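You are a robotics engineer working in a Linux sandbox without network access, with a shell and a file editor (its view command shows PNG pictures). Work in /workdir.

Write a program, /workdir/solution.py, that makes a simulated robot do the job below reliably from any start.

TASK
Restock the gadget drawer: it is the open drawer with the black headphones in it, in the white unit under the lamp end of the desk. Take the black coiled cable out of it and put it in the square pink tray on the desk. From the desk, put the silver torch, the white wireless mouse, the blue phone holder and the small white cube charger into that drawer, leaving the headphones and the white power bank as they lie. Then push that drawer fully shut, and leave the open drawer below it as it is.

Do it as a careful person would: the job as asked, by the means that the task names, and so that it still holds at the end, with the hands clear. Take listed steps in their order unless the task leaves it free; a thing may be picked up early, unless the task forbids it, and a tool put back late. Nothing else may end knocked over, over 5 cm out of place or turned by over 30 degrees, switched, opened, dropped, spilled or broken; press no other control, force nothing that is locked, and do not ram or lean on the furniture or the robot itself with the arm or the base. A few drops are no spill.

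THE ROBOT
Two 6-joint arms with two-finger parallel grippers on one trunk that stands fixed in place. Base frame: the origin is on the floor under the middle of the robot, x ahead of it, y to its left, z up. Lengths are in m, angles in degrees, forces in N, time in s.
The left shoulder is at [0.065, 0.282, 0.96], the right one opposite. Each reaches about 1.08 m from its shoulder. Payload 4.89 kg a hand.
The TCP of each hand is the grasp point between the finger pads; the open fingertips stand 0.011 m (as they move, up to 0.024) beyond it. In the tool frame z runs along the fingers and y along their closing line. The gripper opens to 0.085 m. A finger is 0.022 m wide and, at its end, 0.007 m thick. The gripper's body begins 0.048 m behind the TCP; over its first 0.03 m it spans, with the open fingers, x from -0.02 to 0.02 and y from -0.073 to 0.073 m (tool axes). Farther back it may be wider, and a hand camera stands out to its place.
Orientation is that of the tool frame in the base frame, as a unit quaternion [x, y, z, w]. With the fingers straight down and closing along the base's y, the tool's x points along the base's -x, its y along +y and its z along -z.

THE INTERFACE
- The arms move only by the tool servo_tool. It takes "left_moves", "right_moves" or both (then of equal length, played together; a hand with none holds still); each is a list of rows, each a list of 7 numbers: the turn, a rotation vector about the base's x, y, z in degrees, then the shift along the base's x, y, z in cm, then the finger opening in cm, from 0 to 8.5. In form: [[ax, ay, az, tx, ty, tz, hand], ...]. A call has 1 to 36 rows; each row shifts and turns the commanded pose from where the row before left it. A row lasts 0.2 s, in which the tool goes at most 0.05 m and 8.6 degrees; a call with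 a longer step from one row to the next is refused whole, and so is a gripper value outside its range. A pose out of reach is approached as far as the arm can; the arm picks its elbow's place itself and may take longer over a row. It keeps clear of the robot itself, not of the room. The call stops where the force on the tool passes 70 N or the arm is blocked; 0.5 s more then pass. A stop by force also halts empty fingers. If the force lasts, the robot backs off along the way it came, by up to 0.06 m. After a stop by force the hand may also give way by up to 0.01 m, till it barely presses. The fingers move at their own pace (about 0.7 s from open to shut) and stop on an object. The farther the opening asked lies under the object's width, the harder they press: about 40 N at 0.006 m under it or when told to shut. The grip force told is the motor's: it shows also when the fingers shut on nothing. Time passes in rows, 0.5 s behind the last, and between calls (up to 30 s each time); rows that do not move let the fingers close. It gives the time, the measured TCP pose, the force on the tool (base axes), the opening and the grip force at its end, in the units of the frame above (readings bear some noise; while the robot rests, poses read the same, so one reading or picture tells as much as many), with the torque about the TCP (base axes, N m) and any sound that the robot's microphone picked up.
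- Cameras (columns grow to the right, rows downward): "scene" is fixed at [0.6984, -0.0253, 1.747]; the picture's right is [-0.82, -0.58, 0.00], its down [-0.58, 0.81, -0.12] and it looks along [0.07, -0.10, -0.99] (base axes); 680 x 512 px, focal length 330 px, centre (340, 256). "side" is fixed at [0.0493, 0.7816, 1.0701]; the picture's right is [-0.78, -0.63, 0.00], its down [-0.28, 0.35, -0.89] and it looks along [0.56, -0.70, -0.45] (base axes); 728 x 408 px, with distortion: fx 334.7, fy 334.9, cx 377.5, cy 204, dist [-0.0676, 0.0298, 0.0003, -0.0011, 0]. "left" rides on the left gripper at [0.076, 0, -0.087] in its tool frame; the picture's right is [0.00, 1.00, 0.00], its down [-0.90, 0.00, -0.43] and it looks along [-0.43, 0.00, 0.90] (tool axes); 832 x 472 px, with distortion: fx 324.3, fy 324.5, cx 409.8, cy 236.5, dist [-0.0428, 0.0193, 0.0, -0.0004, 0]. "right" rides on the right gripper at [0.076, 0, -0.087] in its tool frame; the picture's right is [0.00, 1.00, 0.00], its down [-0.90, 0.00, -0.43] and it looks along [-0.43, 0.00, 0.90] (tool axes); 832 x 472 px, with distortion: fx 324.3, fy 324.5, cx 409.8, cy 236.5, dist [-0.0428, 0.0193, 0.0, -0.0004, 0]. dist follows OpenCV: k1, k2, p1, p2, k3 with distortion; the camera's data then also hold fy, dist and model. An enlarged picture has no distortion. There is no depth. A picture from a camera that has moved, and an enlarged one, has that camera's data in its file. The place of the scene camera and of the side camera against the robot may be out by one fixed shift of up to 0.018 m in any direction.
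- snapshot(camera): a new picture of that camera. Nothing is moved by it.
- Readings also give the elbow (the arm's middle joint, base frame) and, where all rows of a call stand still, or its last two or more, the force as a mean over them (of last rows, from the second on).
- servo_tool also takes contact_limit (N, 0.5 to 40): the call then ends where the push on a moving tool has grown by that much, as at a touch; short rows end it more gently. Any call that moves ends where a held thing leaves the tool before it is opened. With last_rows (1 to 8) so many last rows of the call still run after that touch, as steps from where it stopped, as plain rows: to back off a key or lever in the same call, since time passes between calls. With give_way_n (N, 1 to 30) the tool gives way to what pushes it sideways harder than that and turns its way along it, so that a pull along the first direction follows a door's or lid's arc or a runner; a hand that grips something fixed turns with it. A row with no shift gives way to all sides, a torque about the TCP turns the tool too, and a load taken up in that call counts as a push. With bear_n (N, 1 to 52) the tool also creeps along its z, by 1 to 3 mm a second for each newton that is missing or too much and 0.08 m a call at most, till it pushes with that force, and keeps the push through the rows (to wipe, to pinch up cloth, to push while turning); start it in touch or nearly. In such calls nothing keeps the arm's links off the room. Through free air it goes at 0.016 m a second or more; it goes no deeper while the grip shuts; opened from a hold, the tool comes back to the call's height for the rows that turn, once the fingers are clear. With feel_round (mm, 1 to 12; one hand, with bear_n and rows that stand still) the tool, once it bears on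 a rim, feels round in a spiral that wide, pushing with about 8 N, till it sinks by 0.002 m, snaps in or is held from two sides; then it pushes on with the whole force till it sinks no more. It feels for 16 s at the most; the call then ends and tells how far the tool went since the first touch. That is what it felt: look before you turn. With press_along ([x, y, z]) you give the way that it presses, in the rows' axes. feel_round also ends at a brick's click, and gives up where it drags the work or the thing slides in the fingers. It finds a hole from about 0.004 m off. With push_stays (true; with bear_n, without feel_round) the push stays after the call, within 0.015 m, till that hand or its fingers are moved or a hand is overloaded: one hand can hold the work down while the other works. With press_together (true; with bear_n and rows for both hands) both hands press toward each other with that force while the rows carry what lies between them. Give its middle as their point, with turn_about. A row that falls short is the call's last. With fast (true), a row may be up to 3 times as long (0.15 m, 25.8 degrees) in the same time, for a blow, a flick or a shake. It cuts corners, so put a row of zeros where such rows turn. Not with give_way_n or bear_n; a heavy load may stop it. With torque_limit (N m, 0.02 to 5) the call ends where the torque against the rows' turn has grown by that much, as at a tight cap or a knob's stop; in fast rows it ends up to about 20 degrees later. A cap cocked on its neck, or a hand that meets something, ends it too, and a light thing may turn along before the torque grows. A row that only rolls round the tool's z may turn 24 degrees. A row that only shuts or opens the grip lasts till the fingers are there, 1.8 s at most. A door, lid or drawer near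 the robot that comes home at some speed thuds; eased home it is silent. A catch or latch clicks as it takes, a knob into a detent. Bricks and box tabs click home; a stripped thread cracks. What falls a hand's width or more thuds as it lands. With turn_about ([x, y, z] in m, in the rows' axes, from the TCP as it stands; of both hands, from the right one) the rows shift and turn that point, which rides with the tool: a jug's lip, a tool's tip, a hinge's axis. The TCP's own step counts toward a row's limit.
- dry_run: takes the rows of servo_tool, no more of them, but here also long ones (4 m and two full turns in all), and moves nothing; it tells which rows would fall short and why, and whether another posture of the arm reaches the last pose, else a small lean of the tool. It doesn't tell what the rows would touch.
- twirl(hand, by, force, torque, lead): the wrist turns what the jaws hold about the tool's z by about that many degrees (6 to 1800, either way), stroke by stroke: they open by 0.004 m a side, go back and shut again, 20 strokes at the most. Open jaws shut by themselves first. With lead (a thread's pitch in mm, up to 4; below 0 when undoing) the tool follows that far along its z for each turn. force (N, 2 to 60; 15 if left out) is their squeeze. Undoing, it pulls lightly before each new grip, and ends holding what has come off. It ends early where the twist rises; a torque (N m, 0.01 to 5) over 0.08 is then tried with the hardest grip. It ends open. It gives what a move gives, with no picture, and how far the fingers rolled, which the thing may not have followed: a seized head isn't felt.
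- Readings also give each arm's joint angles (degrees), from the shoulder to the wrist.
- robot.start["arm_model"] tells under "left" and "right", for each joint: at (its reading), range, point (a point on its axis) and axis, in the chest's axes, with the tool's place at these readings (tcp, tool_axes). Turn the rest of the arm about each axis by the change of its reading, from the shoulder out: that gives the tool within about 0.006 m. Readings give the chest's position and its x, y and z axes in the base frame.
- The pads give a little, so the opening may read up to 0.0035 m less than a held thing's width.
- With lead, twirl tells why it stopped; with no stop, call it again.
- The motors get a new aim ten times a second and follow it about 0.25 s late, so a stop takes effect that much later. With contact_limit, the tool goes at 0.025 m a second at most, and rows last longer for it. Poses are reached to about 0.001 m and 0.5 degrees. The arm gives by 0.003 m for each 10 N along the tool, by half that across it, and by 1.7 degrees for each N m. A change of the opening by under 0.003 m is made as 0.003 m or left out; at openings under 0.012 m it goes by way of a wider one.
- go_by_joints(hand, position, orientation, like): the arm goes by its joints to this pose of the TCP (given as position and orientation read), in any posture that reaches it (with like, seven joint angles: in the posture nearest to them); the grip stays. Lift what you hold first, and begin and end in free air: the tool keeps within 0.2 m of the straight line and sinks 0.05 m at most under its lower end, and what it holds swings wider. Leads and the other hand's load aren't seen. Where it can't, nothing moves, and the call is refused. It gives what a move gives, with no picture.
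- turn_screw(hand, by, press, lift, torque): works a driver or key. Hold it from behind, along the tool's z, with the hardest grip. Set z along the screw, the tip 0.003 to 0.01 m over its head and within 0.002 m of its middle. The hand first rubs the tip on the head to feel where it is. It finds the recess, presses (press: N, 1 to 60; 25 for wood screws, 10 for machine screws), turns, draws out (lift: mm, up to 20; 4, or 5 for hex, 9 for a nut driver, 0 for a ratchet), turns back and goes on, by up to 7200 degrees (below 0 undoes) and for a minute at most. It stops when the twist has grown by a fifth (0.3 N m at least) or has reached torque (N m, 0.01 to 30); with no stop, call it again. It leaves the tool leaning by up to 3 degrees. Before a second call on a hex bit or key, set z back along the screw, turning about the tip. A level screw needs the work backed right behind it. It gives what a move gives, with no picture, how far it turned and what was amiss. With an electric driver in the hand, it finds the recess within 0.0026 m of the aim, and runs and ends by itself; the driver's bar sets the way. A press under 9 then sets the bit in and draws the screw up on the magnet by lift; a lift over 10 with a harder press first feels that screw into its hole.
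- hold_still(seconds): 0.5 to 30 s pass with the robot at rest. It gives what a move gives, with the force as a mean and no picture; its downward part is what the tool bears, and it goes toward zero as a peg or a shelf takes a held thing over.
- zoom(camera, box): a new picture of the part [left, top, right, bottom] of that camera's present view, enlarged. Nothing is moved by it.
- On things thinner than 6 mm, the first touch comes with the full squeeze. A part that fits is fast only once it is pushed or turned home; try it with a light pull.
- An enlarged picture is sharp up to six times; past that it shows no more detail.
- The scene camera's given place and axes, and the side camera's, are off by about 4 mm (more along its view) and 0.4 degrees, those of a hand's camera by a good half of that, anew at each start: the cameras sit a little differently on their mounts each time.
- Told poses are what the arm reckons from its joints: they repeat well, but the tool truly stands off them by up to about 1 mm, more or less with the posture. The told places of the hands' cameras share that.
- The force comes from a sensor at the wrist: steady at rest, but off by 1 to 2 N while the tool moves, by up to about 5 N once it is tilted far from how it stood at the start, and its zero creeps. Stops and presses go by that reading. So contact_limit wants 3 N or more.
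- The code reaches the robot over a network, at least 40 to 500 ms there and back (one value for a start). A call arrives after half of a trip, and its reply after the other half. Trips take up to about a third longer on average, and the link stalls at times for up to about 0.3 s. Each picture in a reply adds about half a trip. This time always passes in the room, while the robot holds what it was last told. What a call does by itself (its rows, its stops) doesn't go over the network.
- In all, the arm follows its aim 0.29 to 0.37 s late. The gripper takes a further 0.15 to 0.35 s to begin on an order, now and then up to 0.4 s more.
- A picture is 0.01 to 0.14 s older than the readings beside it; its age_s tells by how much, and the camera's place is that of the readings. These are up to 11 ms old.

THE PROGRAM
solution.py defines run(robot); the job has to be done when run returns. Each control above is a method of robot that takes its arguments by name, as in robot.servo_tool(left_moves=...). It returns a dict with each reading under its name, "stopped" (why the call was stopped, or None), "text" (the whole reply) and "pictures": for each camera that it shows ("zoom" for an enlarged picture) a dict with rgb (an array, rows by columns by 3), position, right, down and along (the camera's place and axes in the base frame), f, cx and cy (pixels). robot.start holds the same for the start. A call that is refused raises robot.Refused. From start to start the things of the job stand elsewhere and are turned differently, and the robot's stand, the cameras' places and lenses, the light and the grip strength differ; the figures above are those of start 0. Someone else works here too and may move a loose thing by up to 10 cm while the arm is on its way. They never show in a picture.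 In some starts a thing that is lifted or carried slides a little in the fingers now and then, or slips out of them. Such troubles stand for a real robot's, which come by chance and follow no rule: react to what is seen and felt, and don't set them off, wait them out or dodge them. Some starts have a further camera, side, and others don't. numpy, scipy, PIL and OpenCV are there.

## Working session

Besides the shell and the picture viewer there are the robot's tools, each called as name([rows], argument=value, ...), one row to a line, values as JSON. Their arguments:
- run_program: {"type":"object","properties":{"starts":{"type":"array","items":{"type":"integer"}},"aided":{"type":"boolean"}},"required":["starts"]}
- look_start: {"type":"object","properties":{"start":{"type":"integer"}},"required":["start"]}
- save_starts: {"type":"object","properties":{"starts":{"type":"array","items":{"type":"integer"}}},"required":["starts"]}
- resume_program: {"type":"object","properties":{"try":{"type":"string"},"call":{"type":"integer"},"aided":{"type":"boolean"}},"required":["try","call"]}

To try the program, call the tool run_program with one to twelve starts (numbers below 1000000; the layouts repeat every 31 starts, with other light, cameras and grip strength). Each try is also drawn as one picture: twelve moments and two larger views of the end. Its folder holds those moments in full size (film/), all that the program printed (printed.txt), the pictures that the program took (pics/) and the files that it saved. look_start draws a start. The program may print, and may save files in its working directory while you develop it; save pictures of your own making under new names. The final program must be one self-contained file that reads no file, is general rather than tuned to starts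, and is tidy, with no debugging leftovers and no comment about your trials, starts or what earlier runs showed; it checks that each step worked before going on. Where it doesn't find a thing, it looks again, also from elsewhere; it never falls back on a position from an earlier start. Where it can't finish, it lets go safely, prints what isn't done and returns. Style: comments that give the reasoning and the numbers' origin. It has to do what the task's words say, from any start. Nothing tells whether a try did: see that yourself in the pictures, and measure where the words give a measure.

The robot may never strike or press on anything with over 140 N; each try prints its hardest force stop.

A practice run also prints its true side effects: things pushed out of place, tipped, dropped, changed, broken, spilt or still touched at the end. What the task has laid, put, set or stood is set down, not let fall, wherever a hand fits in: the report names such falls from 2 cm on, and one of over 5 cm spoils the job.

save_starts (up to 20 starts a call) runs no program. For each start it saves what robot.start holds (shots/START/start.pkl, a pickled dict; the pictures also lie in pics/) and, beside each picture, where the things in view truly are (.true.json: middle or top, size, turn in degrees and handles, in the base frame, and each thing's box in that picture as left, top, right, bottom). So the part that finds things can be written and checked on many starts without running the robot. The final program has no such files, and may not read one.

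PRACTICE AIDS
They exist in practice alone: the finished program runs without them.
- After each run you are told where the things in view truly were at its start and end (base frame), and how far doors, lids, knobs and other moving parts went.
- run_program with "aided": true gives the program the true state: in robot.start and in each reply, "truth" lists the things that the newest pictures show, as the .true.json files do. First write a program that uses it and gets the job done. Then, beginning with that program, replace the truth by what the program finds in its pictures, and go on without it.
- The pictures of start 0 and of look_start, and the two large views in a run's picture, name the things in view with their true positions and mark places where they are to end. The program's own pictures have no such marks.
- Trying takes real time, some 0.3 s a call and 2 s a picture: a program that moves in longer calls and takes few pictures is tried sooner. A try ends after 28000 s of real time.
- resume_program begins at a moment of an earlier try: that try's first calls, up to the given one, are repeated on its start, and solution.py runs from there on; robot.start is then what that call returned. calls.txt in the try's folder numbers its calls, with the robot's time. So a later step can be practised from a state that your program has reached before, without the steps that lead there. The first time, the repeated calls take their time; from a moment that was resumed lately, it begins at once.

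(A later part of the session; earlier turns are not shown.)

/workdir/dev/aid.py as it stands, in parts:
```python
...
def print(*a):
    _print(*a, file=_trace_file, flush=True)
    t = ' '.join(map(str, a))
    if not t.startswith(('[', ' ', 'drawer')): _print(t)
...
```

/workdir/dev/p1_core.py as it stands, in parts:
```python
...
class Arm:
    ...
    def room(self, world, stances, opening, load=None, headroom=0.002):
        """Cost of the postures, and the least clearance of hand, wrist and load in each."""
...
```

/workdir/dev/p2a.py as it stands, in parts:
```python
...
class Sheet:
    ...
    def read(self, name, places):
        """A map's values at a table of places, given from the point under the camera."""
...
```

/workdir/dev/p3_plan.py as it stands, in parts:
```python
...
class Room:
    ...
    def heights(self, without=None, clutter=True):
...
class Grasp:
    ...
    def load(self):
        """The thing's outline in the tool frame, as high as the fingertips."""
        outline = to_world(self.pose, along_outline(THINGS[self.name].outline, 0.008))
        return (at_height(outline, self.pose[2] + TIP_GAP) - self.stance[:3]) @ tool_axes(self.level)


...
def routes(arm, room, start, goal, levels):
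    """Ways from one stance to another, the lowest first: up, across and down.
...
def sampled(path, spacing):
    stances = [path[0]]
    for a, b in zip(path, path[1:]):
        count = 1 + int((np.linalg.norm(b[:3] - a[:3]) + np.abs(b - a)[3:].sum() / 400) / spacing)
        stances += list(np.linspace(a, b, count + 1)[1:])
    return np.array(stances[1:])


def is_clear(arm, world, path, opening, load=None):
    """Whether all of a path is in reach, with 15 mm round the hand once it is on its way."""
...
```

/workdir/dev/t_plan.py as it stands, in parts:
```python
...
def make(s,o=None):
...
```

```bash
cd /workdir/dev && export OMP_NUM_THREADS=1; cat > t13.py <<'E'
exec(open('/workdir/dev/t_plan.py').read().split("if __name__")[0])
L=pickle.load(open('/workdir/runs/018_start44/log.pkl','rb'))
job=make(13); l=L[-1]; job.link.state=dict(job.link.state,**l['state']); room=job.room; room.poses={}; room.clutter[:]=False; room.drawer=l['drawer']; room.desk=l['desk']
arm=job.left; print(arm.stance, arm.shoulder)
goal=np.array([0.45, 1.3 * arm.shoulder[1], 1.0, 0, 0, 0]); world=room.heights()
for p in routes(arm,room,arm.stance,goal,(.85,.92,1.02)):
    st=sampled(p,.015); c,r=arm.room(world,st,.085,None,.015); print(np.array(p).round(3).tolist(), np.isfinite(c).all(), r.min().round(3), is_clear(arm,world,p,.085))
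    bad=~np.isfinite(c)
    if bad.any(): print('   bad', st[bad][[0,-1]].round(3))
E
python3 t13.py | head -30; ls /workdir/runs/018_start44/pics | head; ls /workdir/runs/018_start44/
```

```text
[ 0.8367     -0.0838      1.0194      0.1888587  14.93246058  0.32179549] [0.06   0.4201 0.96  ]
[[0.837, -0.084, 1.019, 0.189, 14.932, 0.322], [0.837, -0.084, 1.019, 0.189, 14.932, 0.322], [0.886, 0.232, 1.01, 0.094, 7.466, 0.161], [0.45, 0.546, 1.0, 0.0, 0.0, 0.0], [0.45, 0.546, 1.0, 0.0, 0.0, 0.0]] False 0.0 False
   bad [[ 0.837 -0.084  1.019  0.189 14.932  0.322]
 [ 0.837 -0.084  1.019  0.189 14.932  0.322]]
[[0.837, -0.084, 1.019, 0.189, 14.932, 0.322], [0.837, -0.084, 1.019, 0.189, 14.932, 0.322], [0.643, 0.231, 1.01, 0.094, 7.466, 0.161], [0.45, 0.546, 1.0, 0.0, 0.0, 0.0], [0.45, 0.546, 1.0, 0.0, 0.0, 0.0]] False 0.0 False
   bad [[ 0.837 -0.084  1.019  0.189 14.932  0.322]
 [ 0.837 -0.084  1.019  0.189 14.932  0.322]]
[[0.837, -0.084, 1.019, 0.189, 14.932, 0.322], [0.837, -0.084, 1.019, 0.189, 14.932, 0.322], [0.643, 0.231, 1.01, 0.094, 7.466, 0.161], [0.45, 0.546, 1.0, 0.0, 0.0, 0.0], [0.45, 0.546, 1.0, 0.0, 0.0, 0.0]] False 0.0 False
   bad [[ 0.837 -0.084  1.019  0.189 14.932  0.322]
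 [ 0.837 -0.084  1.019  0.189 14.932  0.322]]
[[0.837, -0.084, 1.019, 0.189, 14.932, 0.322], [0.837, -0.084, 1.019, 0.189, 14.932, 0.322], [0.703, 0.231, 1.01, 0.094, 7.466, 0.161], [0.45, 0.546, 1.0, 0.0, 0.0, 0.0], [0.45, 0.546, 1.0, 0.0, 0.0, 0.0]] False 0.0 False
   bad [[ 0.837 -0.084  1.019  0.189 14.932  0.322]
 [ 0.837 -0.084  1.019  0.189 14.932  0.322]]
[[0.837, -0.084, 1.019, 0.189, 14.932, 0.322], [0.837, -0.084, 1.019, 0.189, 14.932, 0.322], [0.886, 0.232, 1.01, 0.094, 0.0, 0.0], [0.45, 0.546, 1.0, 0.0, 0.0, 0.0], [0.45, 0.546, 1.0, 0.0, 0.0, 0.0]] False 0.0 False
   bad [[ 0.837 -0.084  1.019  0.189 14.932  0.322]
 [ 0.837 -0.084  1.019  0.189 14.932  0.322]]
[[0.837, -0.084, 1.019, 0.189, 14.932, 0.322], [0.837, -0.084, 1.019, 0.189, 14.932, 0.322], [0.643, 0.231, 1.01, 0.094, 0.0, 0.0], [0.45, 0.546, 1.0, 0.0, 0.0, 0.0], [0.45, 0.546, 1.0, 0.0, 0.0, 0.0]] False 0.0 False
   bad [[ 0.837 -0.084  1.019  0.189 14.932  0.322]
 [ 0.837 -0.084  1.019  0.189 14.932  0.322]]
[[0.837, -0.084, 1.019, 0.189, 14.932, 0.322], [0.837, -0.084, 1.019, 0.189, 14.932, 0.322], [0.643, 0.231, 1.01, 0.094, 0.0, 0.0], [0.45, 0.546, 1.0, 0.0, 0.0, 0.0], [0.45, 0.546, 1.0, 0.0, 0.0, 0.0]] False 0.0 False
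   bad [[ 0.837 -0.084  1.019  0.189 14.932  0.322]
 [ 0.837 -0.084  1.019  0.189 14.932  0.322]]
[[0.837, -0.084, 1.019, 0.189, 14.932, 0.322], [0.837, -0.084, 1.019, 0.189, 14.932, 0.322], [0.703, 0.231, 1.01, 0.094, 0.0, 0.0], [0.45, 0.546, 1.0, 0.0, 0.0, 0.0], [0.45, 0.546, 1.0, 0.0, 0.0, 0.0]] False 0.0 False
   bad [[ 0.837 -0.084  1.019  0.189 14.932  0.322]
 [ 0.837 -0.084  1.019  0.189 14.932  0.322]]
[[0.837, -0.084, 1.019, 0.189, 14.932, 0.322], [0.837, -0.084, 1.019, 0.189, 14.932, 0.322], [0.886, 0.232, 1.01, 0.094, 7.466, 0.161], [0.45, 0.546, 1.0, 0.0, 0.0, 0.0], [0.45, 0.546, 1.0, 0.0, 0.0, 0.0]] False 0.0 False
   bad [[ 0.837 -0.084  1.019  0.189 14.932  0.322]
 [ 0.837 -0.084  1.019  0.189 14.932  0.322]]
[[0.837, -0.084, 1.019, 0.189, 14.932, 0.322], [0.837, -0.084, 1.019, 0.189, 14.932, 0.322], [0.643, 0.231, 1.01, 0.094, 7.466, 0.161], [0.45, 0.546, 1.0, 0.0, 0.0, 0.0], [0.45, 0.546, 1.0, 0.0, 0.0, 0.0]] False 0.0 False
   bad [[ 0.837 -0.084  1.019  0.189 14.932  0.322]
000_left.json
000_left.png
000_right.json
000_right.png
000_scene.json
000_scene.png
000_side.json
000_side.png
002_left.json
002_left.png
calls.txt
film
film.png
log.pkl
pics
printed.txt
servo.txt
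solution.py
trace.txt
```

```bash
cd /workdir && grep -v "note survey" runs/018_start46/trace.txt | cut -c1-200; grep -n "" runs/018_start46/servo.txt | sed -n 55,75p | cut -c1-170
```

```text
[4] t=4.4 find_furniture True
      note update cable [  0.421   0.293   0.287 214.707] 0.70 ok err [-2.5 -2.5  0.   1.7]
[39] t=74.5 still_there cable True
[42] t=81.9 take cable left stance [0.452 0.276 0.316] [35. 14. -0.] open 0.037 w 0.013 cost 0.6 gripw 0.0127
      release cable [  0.829  -0.106   0.738 162.   ] early -0.0003
      note confirm cable [  0.829  -0.107   0.738 160.355] 0.68 ok err [-2.4 -1.4  0.   0.4]
      note update torch [ 0.798 -0.295  0.734 35.154] 0.88 ok err [-0.4 -1.9  0.   0.2]
[59] t=119.5 still_there torch True
[62] t=128.4 take torch right stance [ 0.798 -0.296  0.76 ] [35. -0. -0.] open 0.054 w 0.03 cost 0.0 gripw 0.0297
      release torch [ 0.838 -0.002  0.734 20.01 ] early -0.0002
      note confirm torch [ 0.838 -0.003  0.734 19.68 ] 0.94 ok err [-1.  -1.4  0.  -0.3]
      note update torch [ 0.838 -0.003  0.734 20.014] 0.76 ok err [-1.  -0.9  0.   0. ]
[78] t=161.6 still_there torch True
[81] t=170.4 take torch left stance [ 0.838 -0.002  0.761] [20.  7. -0.] open 0.054 w 0.03 cost 0.1 gripw 0.0297
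      release torch [0.432 0.264 0.287 0.01 ] early 0.0005
      note confirm torch [0.432 0.264 0.287 0.34 ] 0.93 ok err [-2.  -1.5  0.   0.3]
      note update mouse [ 0.721 -0.455  0.734 79.989] 0.79 ok err [-1.4 -1.4  0.  -0. ]
[98] t=209.7 still_there mouse True
[101] t=218.0 take mouse right stance [ 0.72  -0.46   0.755] [80.  0. -0.] open 0.084 w 0.06 cost 0.0 gripw 0.0613
      release mouse [ 0.838  0.008  0.734 40.01 ] early -0.0001
      note confirm mouse [ 0.839  0.008  0.734 40.01 ] 0.81 ok err [-0.5 -0.9  0.   0. ]
      note update mouse [ 0.839  0.008  0.734 39.944] 0.72 ok err [-0.5 -0.9  0.  -0.1]
[117] t=250.2 still_there mouse True
Trouble: the fingers did not close on the white wireless mouse as they should
      note update mouse [ 0.898  0.029  0.734 38.4  ] 0.73 ok err [-0.5 -1.4  0.   0.4]
[150] t=310.3 still_there mouse True
[153] t=318.7 take mouse left stance [0.892 0.024 0.758] [38. 14. -0.] open 0.084 w 0.06 cost 0.4 gripw 0.0608
      release mouse [0.54  0.198 0.287 0.01 ] early 0.0004
      note confirm mouse [0.541 0.197 0.287 0.01 ] 0.73 ok err [-1. -1.  0.  0.]
      note update holder [  0.751   0.022   0.734 200.79 ] 0.84 ok err [-1.5 -0.9  0.   0.8]
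[168] t=350.4 still_there holder True
[171] t=358.2 take holder left stance [0.747 0.021 0.759] [21. 14.  0.] open 0.070 w 0.046 cost 0.3 gripw 0.0459
      release holder [ 0.414  0.204  0.287 90.01 ] early 0.0001
      note confirm holder [ 0.414  0.201  0.287 90.01 ] 0.75 ok err [-0.5 -1.   0.   0. ]
      note update charger [  0.713  -0.068   0.734 107.14 ] 0.95 ok err [ 0.  -0.9  0.   1.1]
[188] t=397.6 still_there charger True
[191] t=405.5 take charger right stance [ 0.713 -0.068  0.759] [17. -0. -0.] open 0.069 w 0.045 cost 2.8 gripw 0.0448
      release charger [  0.768   0.038   0.734 200.01 ] early 0.0
      note confirm charger [  0.768   0.038   0.734 201.091] 0.93 ok err [-1.5 -0.9  0.   1.1]
      note update charger [  0.769   0.038   0.734 199.773] 0.94 ok err [-0.5 -0.9  0.  -0.2]
[207] t=437.3 still_there charger True
[210] t=445.3 take charger left stance [0.762 0.035 0.76 ] [20.  0. -0.] open 0.052 w 0.028 cost 0.0 gripw 0.0281
      release charger [0.522 0.126 0.287 0.01 ] early 0.0001
      note confirm charger [ 0.522  0.126  0.287 -1.071] 0.73 ok err [ 0.5 -0.5  0.  -1.1]
      note confirm cable [  0.829  -0.108   0.738 160.355] 0.73 ok err [-2.4 -1.9  0.   0.4]
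   [234] t=520.1 left at [0.6751, 0.1983, 0.3599] F [0.8, -0.3, -1.7] w 0.0 | stopped in row 31 (left hand): the force on the tool changed by as much as was asked; the comma ['heard: thud']
[236] t=523.9 drawer_gap 0.004000000000000021
[236] t=523.9 shut_drawer 
The drawer is restocked and shut.
55:100 216.1 right [0.7202, -0.4599, 0.7552] F [-1.2, 0.2, -0.4] w 0.0613 31.8 ask 4.7 rows 1 
56:101 218.0 right [0.7199, -0.4599, 0.7849] F [-0.3, 0.4, -1.5] w 0.0613 31.7 ask 4.7 rows 4 
57:103 224.1 right [0.8349, 0.005, 0.8098] F [-0.5, 0.2, -1.2] w 0.0613 31.4 ask 4.7 rows 22 
58:105 226.4 right [0.8356, 0.005, 0.7952] F [-0.1, 0.5, -0.9] w 0.0613 32.0 ask 4.7 rows 2 
59:106 230.0 right [0.8346, 0.0049, 0.7551] F [-0.3, 0.5, 0.1] w 0.0613 31.5 ask 4.7 rows 13 stopped in row 13 (right hand): the force on the tool changed by as mu
60:107 231.6 right [0.8346, 0.0049, 0.7551] F [-1.1, 0.5, -0.5] w 0.074 0.1 ask 7.3 rows 1 
61:108 233.6 right [0.8343, 0.005, 0.8051] F [-0.3, 0.3, -1.4] w 0.074 0.0 ask 7.3 rows 5 
62:109 235.3 right [0.8344, 0.0048, 0.885] F [-0.2, 0.4, -1.1] w 0.074 0.1 ask 7.3 rows 3 
63:112 241.8 right [0.4496, -0.5455, 1.0004] F [-0.1, 0.3, -0.7] w 0.074 0.0 ask 7.3 rows 19 
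64:114 247.2 left [0.8109, -0.0141, 0.8741] F [1.1, 0.7, -1.4] w 0.0853 0.1 ask 8.5 rows 20 
65:116 250.2 left [0.8231, -0.0039, 0.8115] F [1.4, 0.0, -0.7] w 0.0853 0.0 ask 8.4 rows 4 
66:118 255.1 left [0.8339, 0.0033, 0.7583] F [0.8, 0.1, -0.7] w 0.0853 0.0 ask 8.4 rows 16 
67:119 257.0 left [0.8338, 0.0033, 0.7584] F [0.9, 0.3, 0.0] w 0.0473 0.4 ask 4.7 rows 1 
68:120 258.9 left [0.8338, 0.0033, 0.7584] F [1.2, 0.4, -0.3] w 0.0591 0.0 ask 5.9 rows 1 
69:121 261.2 left [0.8341, 0.0035, 0.8438] F [0.8, 0.2, -1.0] w 0.0591 0.2 ask 5.9 rows 6 
70:122 262.8 right [0.4496, -0.5458, 1.0004] F [-0.2, 0.4, -0.9] w 0.0848 0.1 ask 8.5 rows 1 
71:123 264.0 right [0.4496, -0.5458, 1.0004] F [-0.4, 0.2, -0.6] w 0.0848 0.1 ask 8.5 rows 1 
72:125 267.6 left [0.7375, 0.2481, 1.0199] F [0.6, 0.2, -0.5] w 0.0853 0.0 ask 8.5 rows 11 
73:128 271.2 left [0.7386, 0.0274, 1.0199] F [0.2, 0.9, -0.4] w 0.0853 0.1 ask 8.5 rows 8 
74:131 274.9 left [0.7373, -0.1817, 1.0202] F [0.8, 0.3, -0.7] w 0.0853 0.0 ask 8.5 rows 8 
75:134 281.5 left [0.4512, 0.5456, 0.9996] F [0.7, 0.3, -0.1] w 0.0853 0.0 ask 8.5 rows 23 
```

```bash
cd /workdir && cat dev/p2a.py dev/p2b.py
```

```text
# ----------------------------------------------------------------------------------------------
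# Pictures. Places in a level plane are complex numbers x + iy here, which keeps turning short.
# ----------------------------------------------------------------------------------------------
def as_complex(xy):
    xy = np.asarray(xy, np.float32)
    return xy[..., 0] + 1j * xy[..., 1]


def ramp(value, low, high):
    return np.clip((value - low) / (high - low), 0, 1)


def blurred(image, sigma):
    return cv2.GaussianBlur(image, (0, 0), sigma)


class Camera:
    """A hand's camera. It sits a few millimetres off its told place; its own fingers show how."""
    MOUNT = np.array([0.076, 0, -0.087])
    AXES = np.array([[0, 1, 0], [-0.9026, 0, -0.4305], [-0.4305, 0, 0.9026]])
    # Edges of an open finger's pad as they appear in pictures, in the tool frame: from, to, and
    # the way to the brighter side.
    PAD_EDGES = np.array([[[-0.0126, 0.0435, -0.020], [-0.0126, 0.0435, 0.007], [-1, 0, 0]],
                          [[-0.0070, 0.0435, 0.0128], [0.0070, 0.0435, 0.0128], [0, 0, 1]],
                          [[0.0085, 0.0457, -0.022], [0.0085, 0.0457, 0.007], [0, 1, 0]],
                          [[0.0045, 0.0465, -0.0242], [0.0045, 0.0495, -0.0242], [1, 0, 0]]])

    def __init__(self, picture):
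        self.focal = np.array([picture["f"], picture.get("fy", picture["f"])])
        self.centre = np.array([picture["cx"], picture["cy"]])
        self.distortion = picture.get("dist", [0.0] * 5)
        self.shift = np.zeros(3)
        self.samples = []

    def pixels(self, rays):
        x, y, depth = np.moveaxis(rays, -1, 0)
        x, y = (np.clip(value / np.maximum(depth, 1e-3), -2, 2) for value in (x, y))
        k1, k2, p1, p2, k3 = self.distortion
        r2 = x * x + y * y
        bulge = 1 + r2 * (k1 + r2 * (k2 + r2 * k3)) + 2 * (p1 * y + p2 * x)
        pixels = np.stack([x * bulge + p2 * r2, y * bulge + p1 * r2], -1) * self.focal + self.centre
        return pixels.astype(np.float32)

    def calibrate(self, picture):
        """Takes a picture of the open fingers. The brightest of a few has nothing dark behind them."""
        if len(self.samples) == 3:
            return
        self.samples.append(picture["rgb"].mean(2, dtype=np.float32))
        grey = blurred(np.max(self.samples, 0), 1.0)
        points = both_sides(np.vstack([np.linspace(a, b, 10) + side * 0.0005 * normal
                                       for side in (1, -1) for a, b, normal in self.PAD_EDGES]))

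        def contrast(shifts):
            where = self.pixels((points - self.MOUNT - shifts[:, None]) @ self.AXES.T)
            values = cv2.remap(grey, where, None, cv2.INTER_LINEAR).reshape(len(shifts), 2, 2, -1)
            return np.sqrt(np.maximum(0, values[:, :, 0] - values[:, :, 1])).mean((1, 2))

        self.shift = np.zeros(3)
        for steps in (np.arange(-10, 11) * 0.0008, np.arange(-4, 5) * 0.0002):
            shifts = self.shift + grid(steps, steps, steps)
            self.shift = shifts[in_parts(contrast, shifts, 500).argmax()]

    def unhidden(self, shape, opening):
        """Mask of the pixels that the hand itself leaves free."""
        tip, half = tip_reach(opening), opening / 2
        pad = grid([-0.013, 0.009], [half + 0.001, half + 0.009], [tip + 0.002, tip - 0.036])
        back = grid([-0.010, 0.008], [half + 0.005, half + 0.017], [tip - 0.012, tip - 0.04])
        joint = grid([-0.019, 0.016], [half + 0.002, half + 0.028], [tip - 0.044])
        root = grid([-0.019, 0.016], [0.008, 0.066 + 0.15 * opening], [-0.062 - 0.25 * opening])
        palm = grid([-0.018, 0.018], [0, 0.04], [-0.052, -0.06])
        mask = np.ones(shape, np.uint8)
        for part, side in itertools.product((pad, back, np.vstack([joint, root]), palm), (1, -1)):
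            corners = self.pixels((part * [1, side, 1] - self.MOUNT - self.shift) @ self.AXES.T)
            cv2.fillConvexPoly(mask, cv2.convexHull(corners.astype(np.int32)), 0)
        return cv2.erode(mask, np.ones((7, 7)))


class View:
    """One picture of a hand's camera."""

    def __init__(self, camera, picture, opening):
        self.camera, self.told_position = camera, picture["position"]
        self.axes = np.array([picture[key] for key in ("right", "down", "along")])
        rgb = picture["rgb"].astype(np.float32)
        self.unhidden = camera.unhidden(rgb.shape[:2], opening)
        # Desk and drawer are white, and fill much of every picture: they give the exposure and
        # the colour cast.
        pixels = rgb[::4, ::4][self.unhidden[::4, ::4] > 0]
        pale = (np.ptp(pixels, axis=1) < 0.16 * pixels.max(1)) & (pixels.min(1) > 90)
        pixels = pixels[pale] if pale.sum() > 200 else pixels
        unclipped = pixels[pixels.max(1) <= max(250, np.percentile(pixels.max(1), 10))]
        cast = np.median(unclipped / unclipped.mean(1, keepdims=True).clip(1), axis=0)
        balanced = rgb / (cast * np.median(pixels)).astype(np.float32)
        # Where the picture is burnt out its colour means nothing.
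        burnt = ramp(rgb.min(2, keepdims=True), 228, 245)
        balanced += burnt * (balanced.mean(2, keepdims=True) - balanced)
        self.rgb = blurred(balanced, 0.6).astype(np.float16)

    @property
    def position(self):
        return self.told_position + self.camera.AXES @ self.camera.shift @ self.axes

    def project(self, points):
        return self.camera.pixels((points - self.position) @ self.axes.T)

    def hide(self, name, pose):
        """Leaves out of the picture from now on what a thing covers."""
        outline = to_world(pose, THINGS[name].outline * 1.1)
        corners = np.vstack([at_height(outline, pose[2] + z) for z in (0, THINGS[name].height)])
        hull = cv2.convexHull(self.project(corners).astype(np.int32))
        cv2.fillConvexPoly(self.unhidden, hull, 0)


def slope(layer, sigma, faint):
    """Direction of rise at edges, about 1 long wherever the rise is well over faint.

    White things on white have no strong edges, so any clear one counts in full. The part of a
    rise that is much wider than sigma is taken off: that is the soft shadow round every thing.
    """
    band = blurred(layer, sigma) - 0.9 * blurred(layer, 3 * sigma)
    rise = (cv2.Sobel(band, -1, 1, 0) + 1j * cv2.Sobel(band, -1, 0, 1)) * (sigma / 8)
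    size = abs(rise)
    around = cv2.dilate(size, np.ones((1 + 2 * int(2 * sigma),) * 2))
    return rise * size / (around ** 2 + faint ** 2)


def features(rgb, soft):
    """Named maps of a picture in which white is about 1. Their values stay within -1 and 1."""
    def softened(layer):
        return blurred(layer, 2) if soft else layer

    grey = rgb.mean(2)
    yield "seen", np.ones_like(grey)
    brighter = slope(grey, 1.2, 0.004)
    yield "brighter", slope(grey, 2.4, 0.004) if soft else brighter
    yield "warmer", slope(rgb[..., 0] - rgb[..., 2], 2.4 if soft else 1.2, 0.008)
    yield "busy", softened(ramp(cv2.dilate(abs(brighter), np.ones((3, 3))), 0.4, 0.8))
    # With its angle doubled, a slope no longer tells the bright side from the dark.
    doubled = (brighter ** 2 / (abs(brighter) + 0.05))[..., None].view(np.float32)
    yield "edge", blurred(doubled, 2.6 if soft else 0.6).view(np.complex64)[..., 0]
    band = blurred(grey, 1.5) - blurred(grey, 7)
    yield "glow", softened(np.clip(band / (np.sqrt(blurred(band * band, 6)) + 0.008), -1, 1))
    # Thin lines are what a closing or an opening takes out of the picture.
    closed = cv2.morphologyEx(grey, cv2.MORPH_CLOSE, np.ones((9, 9)))
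    yield "seam", softened(blurred(ramp(1 - grey / (closed + 0.01), 0.06, 0.25), 0.7))
    closed = cv2.morphologyEx(grey, cv2.MORPH_CLOSE, np.ones((5, 5)))
    yield "groove", softened(blurred(ramp(closed - grey, 0.02, 0.07), 0.7))
    opened = cv2.morphologyEx(grey, cv2.MORPH_OPEN, np.ones((5, 5)))
    yield "glint", softened(blurred(ramp(grey - opened, 0.012, 0.05), 0.7))
    red, green, blue = cv2.split(blurred(rgb, 0.8))
    top = np.maximum(np.maximum(red, green), blue)
    scale = top + 0.1
    colourful = (top - np.minimum(np.minimum(red, green), blue)) / scale
    yield "dark", softened(ramp(top, 0.62, 0.42))
    yield "tint", softened(ramp(colourful, 0.09, 0.17))
    yield "gaudy", softened(ramp(colourful, 0.35, 0.45))
    yield "blue", softened(ramp((blue - red) / scale, 0.2, 0.35))
    yield "pink", softened(ramp((red - green) / scale, 0.07, 0.16))
    yield "rose", softened(ramp((np.minimum(red, blue) - green) / scale, 0.015, 0.045))
    yield "green", softened(ramp((green - np.maximum(red, blue)) / scale, 0.06, 0.16))


class Sheet:
    """A view laid flat on a level plane, a pixel to the millimetre, as maps of what is seen.

    A soft sheet has blurred maps of half that fineness, in which a rough search in steps of some
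    millimetres still finds things. Maps are kept as bytes: a whole desk has many pixels.
    """
    ZERO, ONE = 128, 120
    OPPOSITE = {"darker": "brighter", "cooler": "warmer"}

    def __init__(self, view, z, low, high, soft=False):
        self.z, self.corner, self.soft = z, as_complex(low), soft
        self.nadir, self.altitude = as_complex(view.position), np.float32(view.position[2] - z)
        self.pixel = 0.002 if soft else 0.001
        xs, ys = (np.arange(a, b, 0.001) for a, b in zip(low, high))
        where = in_parts(lambda some: view.project(
            np.stack(np.broadcast_arrays(xs, some[:, None], z), -1)), ys, 100)
        rgb = cv2.remap(view.rgb.astype(np.float32), where, None, cv2.INTER_LINEAR,
                        borderMode=cv2.BORDER_REPLICATE)
        self.seen = cv2.erode(cv2.remap(view.unhidden, where, None, cv2.INTER_NEAREST),
                              np.ones((5, 5), np.uint8))
        self.maps = {}
        for name, layer in features(rgb, soft):
            self.keep(name, layer)

    def keep(self, name, layer):
        thin = (slice(None, None, 1 + self.soft),) * 2
        channels = (layer[thin] * self.seen[thin])[..., None].view(np.float32)
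        self.maps[name] = cv2.convertScaleAbs(channels, alpha=self.ONE, beta=self.ZERO)

    def read(self, name, places):
        """A map's values at a table of places, given from the point under the camera."""
        if name in self.OPPOSITE:
            return -self.read(self.OPPOSITE[name], places)
        where = ((places + (self.nadir - self.corner)) * (1 / self.pixel)).astype(np.complex64)
        values = cv2.remap(self.maps[name], where[..., None].view(np.float32), None,
                           cv2.INTER_LINEAR, borderValue=(self.ZERO,) * 4)
        values = (values - np.float32(self.ZERO)) * (1 / self.ONE)
        return values.view(np.complex64)[..., 0] if values.ndim == 3 else values

    def mean_near(self, name, side, places):
        """A map's mean in squares round some places."""
        if (name, side) not in self.maps:
            self.maps[name, side] = cv2.blur(self.maps[name], (int(side / self.pixel),) * 2)
        padded = np.pad(places, (0, -len(places) % 100)).reshape(-1, 100)     # for cv2.remap
        return self.read((name, side), padded).ravel()[:len(places)]

    def vote(self, places):
        """How much this view counts at some places: near views count most."""
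        places = places - self.nadir
        distance = abs(places) ** 2 + self.altitude ** 2
        return (0.02 + self.mean_near("seen", 0.04, places)) / distance ** 2

    def cover(self, layer, outline, height):
        """Paints into a layer what an upright thing covers."""
        zooms = np.array([[1], [self.altitude / (self.altitude - height)]])
        places = (as_complex(outline) - self.nadir) * zooms + self.nadir - self.corner
        pixels = np.c_[places.real.ravel(), places.imag.ravel()] / self.pixel
        cv2.fillConvexPoly(layer, cv2.convexHull(pixels.astype(np.int32)), 1)


def dotted(corners, spacing):
    """Points along a line, and the normals on its right: outward, if it runs anticlockwise."""
    corners = as_complex(corners)
    sides = np.diff(corners)
    ends = np.cumsum(abs(sides))
    count = max(2, round(ends[-1] / spacing))
    at = (np.arange(count, dtype=np.float32) + 0.5) / count * ends[-1]
    side = np.searchsorted(ends, at)
    direction = sides[side] / abs(sides[side])
    return corners[1:][side] - (ends[side] - at) * direction, -1j * direction


class Rim:
    """Lines of a thing's silhouette, and how the picture changes in crossing them inward.

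    Its profile lists (inset, height) pairs; the camera sees whichever stands out farthest.
    """

    def __init__(self, lines, profile, change, weight, spacing=0.005):
        self.points, self.normals = np.hstack([dotted(corners, spacing) for corners in lines])
        self.profile, self.change, self.weight = np.array(profile, np.float32), change, weight

    def rate(self, sheet, at, turn, lift):
        thin = slice(None, None, 2 if sheet.soft and len(self.points) > 16 else 1)
        normal, foot = self.normals[thin] * turn, at + self.points[thin] * turn
        out = (foot * normal.conj()).real
        rim = farthest = None
        for inset, height in self.profile:
            zoom = sheet.altitude / (sheet.altitude - height - lift)
            layer, reach = (foot - inset * normal) * zoom, (out - inset) * zoom
            rim = layer if rim is None else np.where(reach > farthest, layer, rim)
            farthest = reach if farthest is None else np.maximum(reach, farthest)
        inward = normal ** 2 if self.change == "edge" else -normal
        rating = (sheet.read(self.change, rim) * inward.conj()).real
        return rating.mean(1), sheet.read("seen", rim).mean(1)


class Marks:
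    """Points on or beside a thing, as x, y, height, where a map should be high, or low."""

    def __init__(self, points, colour, weight):
        points = np.array(points, np.float32)
        self.points, self.heights = as_complex(points), points[:, 2]
        self.colour, self.weight = colour, weight

    def rate(self, sheet, at, turn, lift):
        places = (at + self.points * turn) * (sheet.altitude / (sheet.altitude - self.heights - lift))
        return sheet.read(self.colour, places).mean(1), sheet.read("seen", places).mean(1)


def likeness(parts, sheets, poses):
    """How well a thing in each of the poses explains the sheets, from about 0 to 1."""
    poses = np.asarray(poses, np.float32).reshape(-1, 4)
    centres, turns = as_complex(poses), np.exp(1j * np.radians(poses[:, 3]))
    votes = np.array([sheet.vote(centres) for sheet in sheets])
    votes /= votes.max(0)
    sums = np.zeros((len(parts), 2, len(poses)), np.float32)
    for sheet, vote in zip(sheets, votes):
        chosen = np.flatnonzero(vote > (0.7 if sheet.soft else 0.25))
        if len(chosen):
            where = (centres[chosen, None] - sheet.nadir, turns[chosen, None],
                     poses[chosen, 2:3] - np.float32(sheet.z))
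            for total, part in zip(sums, parts):
                total[:, chosen] += vote[chosen] * np.array(part.rate(sheet, *where))
    # What is hidden speaks neither for nor against a pose, as long as most of it is seen.
    return np.array([part.weight for part in parts]) @ (sums[:, 0] / np.maximum(sums[:, 1], 0.7))


def refined(parts, sheets, pose, size):
    """Climbs from a pose to the best one near it. Size is how far the thing's ends stand out."""
    for step, count in ((0.0015, 4), (0.001, 1), (0.0005, 2)):
        steps = np.arange(-count, count + 1) * step
        moves = grid(steps, steps, [0], np.degrees(steps / size))
        for _ in range(3):
            ratings = likeness(parts, sheets, pose + moves)
            pose = pose + moves[ratings.argmax()]
            if abs(moves[ratings.argmax()] / moves.max(0).clip(1e-9)).max() < 1:
                break
    return pose, ratings.max()


def rough_fits(parts, sheets, poses, size, period=360.0, most=6, doubt=lambda poses: 0.0):
    """The likeliest few of the poses that are unlike each other.

    Most poses lie on the bare desk, so after each part of the looks the worse half is dropped.
    """
    ratings = np.zeros(len(poses), np.float32)
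    for part in parts:
        ratings += in_parts(lambda some: likeness([part], sheets, some), poses, 8000)
        kept = np.sort(np.argsort(-ratings)[:max(8000, len(poses) // 2)])
        poses, ratings = poses[kept], ratings[kept]
    ratings -= in_parts(lambda some: doubt(some) + np.zeros(len(some)), poses)
    fits = []
    for _ in range(most):
        fits.append(poses[ratings.argmax()].astype(float).round(5))
        ratings[(np.linalg.norm(poses[:, :2] - fits[-1][:2], axis=1) < 0.01)
                & (abs(wrap(poses[:, 3] - fits[-1][3], period)) < np.degrees(0.014 / size))] = -9
    return fits


def line(corners, spacing=0.004):
    """Points along a line of (x, y, height) corners."""
    corners = np.array(corners, float)
    length = np.r_[0, np.cumsum(np.linalg.norm(np.diff(corners, axis=0), axis=1))]
    at = np.linspace(0, length[-1], 2 + int(length[-1] / spacing))
    return np.stack([np.interp(at, length, column) for column in corners.T], -1)


def both_sides(points):
    return np.vstack([points, np.array(points) * [1, -1, 1]])


def loop(corners):
    return [np.vstack([corners, corners[:1]])]


def flanks(left):
    """The two sides of a thing, from the left one listed from back to front."""
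    return np.split(mirrored(left), 2)


def upright(low, high):
    return [(0, low), (0, high)]


def round_bar(radius, axis):
    return [(radius * (1 - np.cos(a)), axis + radius * np.sin(a)) for a in np.radians([-35, 0, 35])]


@dataclass
class Looks:
    """How a thing appears. The hint (map, side of a square, least mean) limits the search."""
    parts: list
    hint: tuple
    least: float              # likeness from which it counts as seen
    period: float = 360.0     # it looks the same after this turn


MOUSE_BASE = mirrored([[-0.053, 0.006], [-0.048, 0.018], [-0.042, 0.024], [-0.030, 0.030], [-0.015, 0.032],
                       [0.006, 0.030], [0.030, 0.029], [0.042, 0.026], [0.050, 0.019], [0.053, 0.008]])
MOUSE_SHELL = both_sides(line([(-0.034, 0.005, 0.030), (-0.018, 0.010, 0.034), (0.0, 0.014, 0.031),
                               (0.040, 0.014, 0.019)], 0.01))
TORCH_BODY = flanks([(-0.078, 0.0148), (0.020, 0.0148)])
TORCH_HEAD = flanks([(0.024, 0.015), (0.044, 0.022), (0.078, 0.022)])
TORCH_BACK = [(-0.075, 0, 0.030), (-0.045, 0, 0.031), (-0.015, 0, 0.033), (0.024, 0, 0.036), (0.038, 0, 0.041)]
CHARGER_BODY = loop(rectangle(-0.008, 0.022, -0.014, 0.014))
CHARGER_TOP = grid([-0.002, 0.016], [-0.008, 0.008], [0.026])
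LOOKS = {
    CABLE: Looks([
        Rim(loop(circle(COIL_X, 0, COIL_OUTER, 32)), upright(0.003, 0.011), "darker", 0.3, 0.007),
        Rim(loop(circle(COIL_X, 0, COIL_INNER, 32)[::-1]), upright(0.003, 0.011), "darker", 0.25, 0.007),
        Rim(loop(rectangle(0.031, 0.055, 0.0055, 0.0175)) + loop(rectangle(0.031, 0.055, -0.0165, -0.0085)),
            upright(0.002, 0.008), "darker", 0.3, 0.006),
        Marks(at_height(circle(COIL_X, 0, 0.030, 8), 0.008), "dark", 0.1),
        Marks(grid([0.037, 0.049], [0.0115, -0.0125], [0.006]), "dark", 0.15)],
        ("dark", 0.04, 0.06), 0.33),
    # Silver on a glaring desk may be the brighter or the darker. The grooves round the torch's
    # head show in any light, and unlike the button however it has rolled.
    TORCH: Looks([
        Rim(TORCH_BODY, round_bar(0.0148, 0.0175), "edge", 0.15, 0.008),
        Rim(TORCH_HEAD, round_bar(0.02, 0.022), "edge", 0.25, 0.008),
        Rim(TORCH_HEAD, round_bar(0.02, 0.022), "brighter", 0.15, 0.008),
        Rim([[(-0.081, 0.008), (-0.081, -0.008)]], upright(0.004, 0.027), "edge", 0.15),
        Rim([[(0.080, -0.01), (0.080, 0.01)]], upright(0.004, 0.043), "edge", 0.1),
        Rim([[(x, -0.011), (x, 0.011)] for x in (0.048, 0.053, 0.059, 0.064)], [(0, 0.042)], "edge", 0.15, 0.007),
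        Marks(both_sides([(x, y, z) for x in (0.050, 0.056, 0.062) for y, z in [(0.004, 0.044), (0.012, 0.041)]]), "groove", 0.3),
        Marks(both_sides(line([(-0.075, 0.017, 0.016), (0.02, 0.017, 0.02)], 0.02)), "glow", -0.15),
        Rim(loop(rectangle(-0.003, 0.016, -0.001, 0.010)), [(0, 0.035)], "darker", 0.1),
        Marks(grid([0.002, 0.011], [0.002, 0.007], [0.035]), "dark", 0.1),
        Marks(TORCH_BACK, "tint", -0.5),
        Marks(TORCH_BACK, "dark", -0.2)],
        ("busy", 0.04, 0.1), 0.34),
    MOUSE: Looks([
        Rim(loop(MOUSE_BASE), [(0, 0.004), (0, 0.010), (0.006, 0.022)], "brighter", 0.2, 0.007),
        Marks(both_sides(np.vstack([
            line([(-0.034, 0.0255, 0.020), (-0.018, 0.0285, 0.023), (0.007, 0.026, 0.022)], 0.008),
            line([(-0.043, 0.003, 0.022), (-0.041, 0.010, 0.022), (-0.030, 0.020, 0.026)], 0.008),
            line([(0.013, 0.0225, 0.024), (0.036, 0.022, 0.018)], 0.008)])), "seam", 0.4),
        Marks(both_sides(line([(-0.005, 0.001, 0.034), (0.0, 0.0045, 0.034), (0.018, 0.0065, 0.030),
                               (0.036, 0.0055, 0.022)], 0.008)), "seam", 0.25),
        Marks([(0.004, 0, 0.034), (0.010, 0, 0.032), (0.023, 0, 0.030), (0.032, 0, 0.026),
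               (0.040, 0, 0.021), (0.048, 0, 0.016)], "seam", 0.25),
        Marks(MOUSE_SHELL, "seam", -0.6),
        Marks(MOUSE_SHELL, "dark", -1.0),
        Marks(MOUSE_SHELL[::3], "tint", -0.6)],
        ("seam", 0.04, 0.08), 0.36),
    HOLDER: Looks([Rim(loop(THINGS[HOLDER].outline), upright(0, 0.023), "cooler", 0.7),
                   Marks(grid([-0.018, 0, 0.018], [-0.012, 0.012], [0.012]), "blue", 0.3)],
                  ("blue", 0.02, 0.4), 0.3, 180),
    # Prongs that point away are hidden behind the bright body, so brightness there speaks for them.
    CHARGER: Looks([
        Rim(CHARGER_BODY, upright(0.002, 0.024), "brighter", 0.6, 0.003),
        Rim(CHARGER_BODY, upright(0.002, 0.024), "edge", 0.3, 0.003),
        Marks(grid([-0.015, -0.018, -0.021], [-0.0063, 0.0063], [0.014]), "glint", 0.35),
        Marks(grid([-0.015, -0.018, -0.021], [0], [0.014]), "glint", -0.1),
        Marks(grid([-0.013, -0.017], [0], [0.013]), "glow", 0.05),
        Marks(at_height(along_outline(rectangle(-0.013, 0.027, -0.019, 0.019), 0.012), 0.012), "glow", -0.1),
        Marks(CHARGER_TOP, "tint", -0.5),
        Marks(CHARGER_TOP, "dark", -0.5),
        Marks(CHARGER_TOP, "seam", -0.2)],
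        ("busy", 0.05, 0.05), 0.34),
    TRAY: Looks([Rim(loop(THINGS[TRAY].outline), [(0.004, 0), (0, TRAY_HEIGHT)], "warmer", 0.8, 0.008),
                 Marks(at_height(along_outline(THINGS[TRAY].outline * 0.85, 0.04), 0.015), "pink", 0.2)],
                ("pink", 0.11, 0.5), 0.4, 180),
    POWER_BANK: Looks([
        Rim(loop(THINGS[POWER_BANK].outline), upright(0.003, 0.013), "brighter", 0.5, 0.007),
        Marks(at_height(along_outline(rectangle(-0.072, 0.072, -0.036, 0.036), 0.012), 0.006), "glow", -0.4),
        Marks(at_height(along_outline(rectangle(-0.065, 0.065, -0.029, 0.029), 0.02), 0.015), "glow", 0.2),
        Marks(grid([-0.03, 0, 0.03], [-0.02, 0.02], [0.016]), "busy", -0.3)],
        ("seen", 0.09, 0.3), 0.4, 180),
    HEADPHONES: Looks([
        Rim(flanks([(-0.085, 0.081), (-0.025, 0.083)]), upright(0.02, 0.055), "darker", 0.25, 0.01),
        Rim([side[::-1] for side in flanks([(-0.085, 0.050), (-0.025, 0.051)])], upright(0.015, 0.06), "darker", 0.25, 0.01),
        Rim([[(-0.092, 0.072), (-0.092, 0.054)], [(-0.092, -0.054), (-0.092, -0.072)]], round_bar(0.036, 0.036), "darker", 0.15),
        Marks(both_sides(grid([-0.075, -0.035], [0.066], [0.04])), "dark", 0.2),
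        Marks(both_sides([(0.0, 0.074, 0.036), (0.045, 0.052, 0.036), (0.07, 0.015, 0.036)]), "dark", 0.2),
        Marks(grid([-0.07, -0.03], [-0.02, 0.02], [0.03]), "dark", -0.4)],
        ("dark", 0.16, 0.12), 0.4),
    # These two are round, and only ever seen from the robot's side.
    MUG: Looks([Rim([circle(0, 0, 0.039)[3:14]], [(0.008, 0), (0, 0.095)], "warmer", 0.6),
                Marks(grid([-0.03], [-0.015, 0.015], [0.01, 0.045, 0.08]), "rose", 0.4)],
               ("rose", 0.05, 0.5), 0.4, 1),
    BOTTLE: Looks([Marks(at_height(circle(0, 0, 0.032, 24)[8:17], 0.072), "green", 1.0),
                   Marks(at_height(circle(0, 0, 0.032, 24)[9:16], 0.056), "green", -0.5)],
                  ("green", 0.08, 0.01), 0.3, 1),
}
# The furniture is whiter and cooler than the brown floor beside it.
DRAWER_LOOKS = [
    part for change in ("brighter", "cooler") for part in (
        Rim(flanks([(0.02, OUTER_HALF), (0.26, OUTER_HALF)]), [(0, WALL_Z - DRAWER_Z)], change, 0.3, 0.02),
        Rim(flanks([(-0.07, OUTER_HALF), (-0.01, OUTER_HALF)]), [(0, WALL_Z - DRAWER_Z)], change, -0.15, 0.015),
        Rim([[(0, 0.15), (0, 0.08)], [(0, -0.08), (0, -0.15)]], [(0, 0.138)], change, 0.2, 0.01))]
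DESK_LOOKS = [Rim([[(0, -0.25), (0, -0.6)]], upright(-0.03, 0), change, 0.5, 0.01) for change in ("brighter", "cooler")]
SHUT_LOOKS = [Rim([[(0, 0.13), (0, -0.13)]], [(0, -0.007)], "brighter", 1.0)]
```

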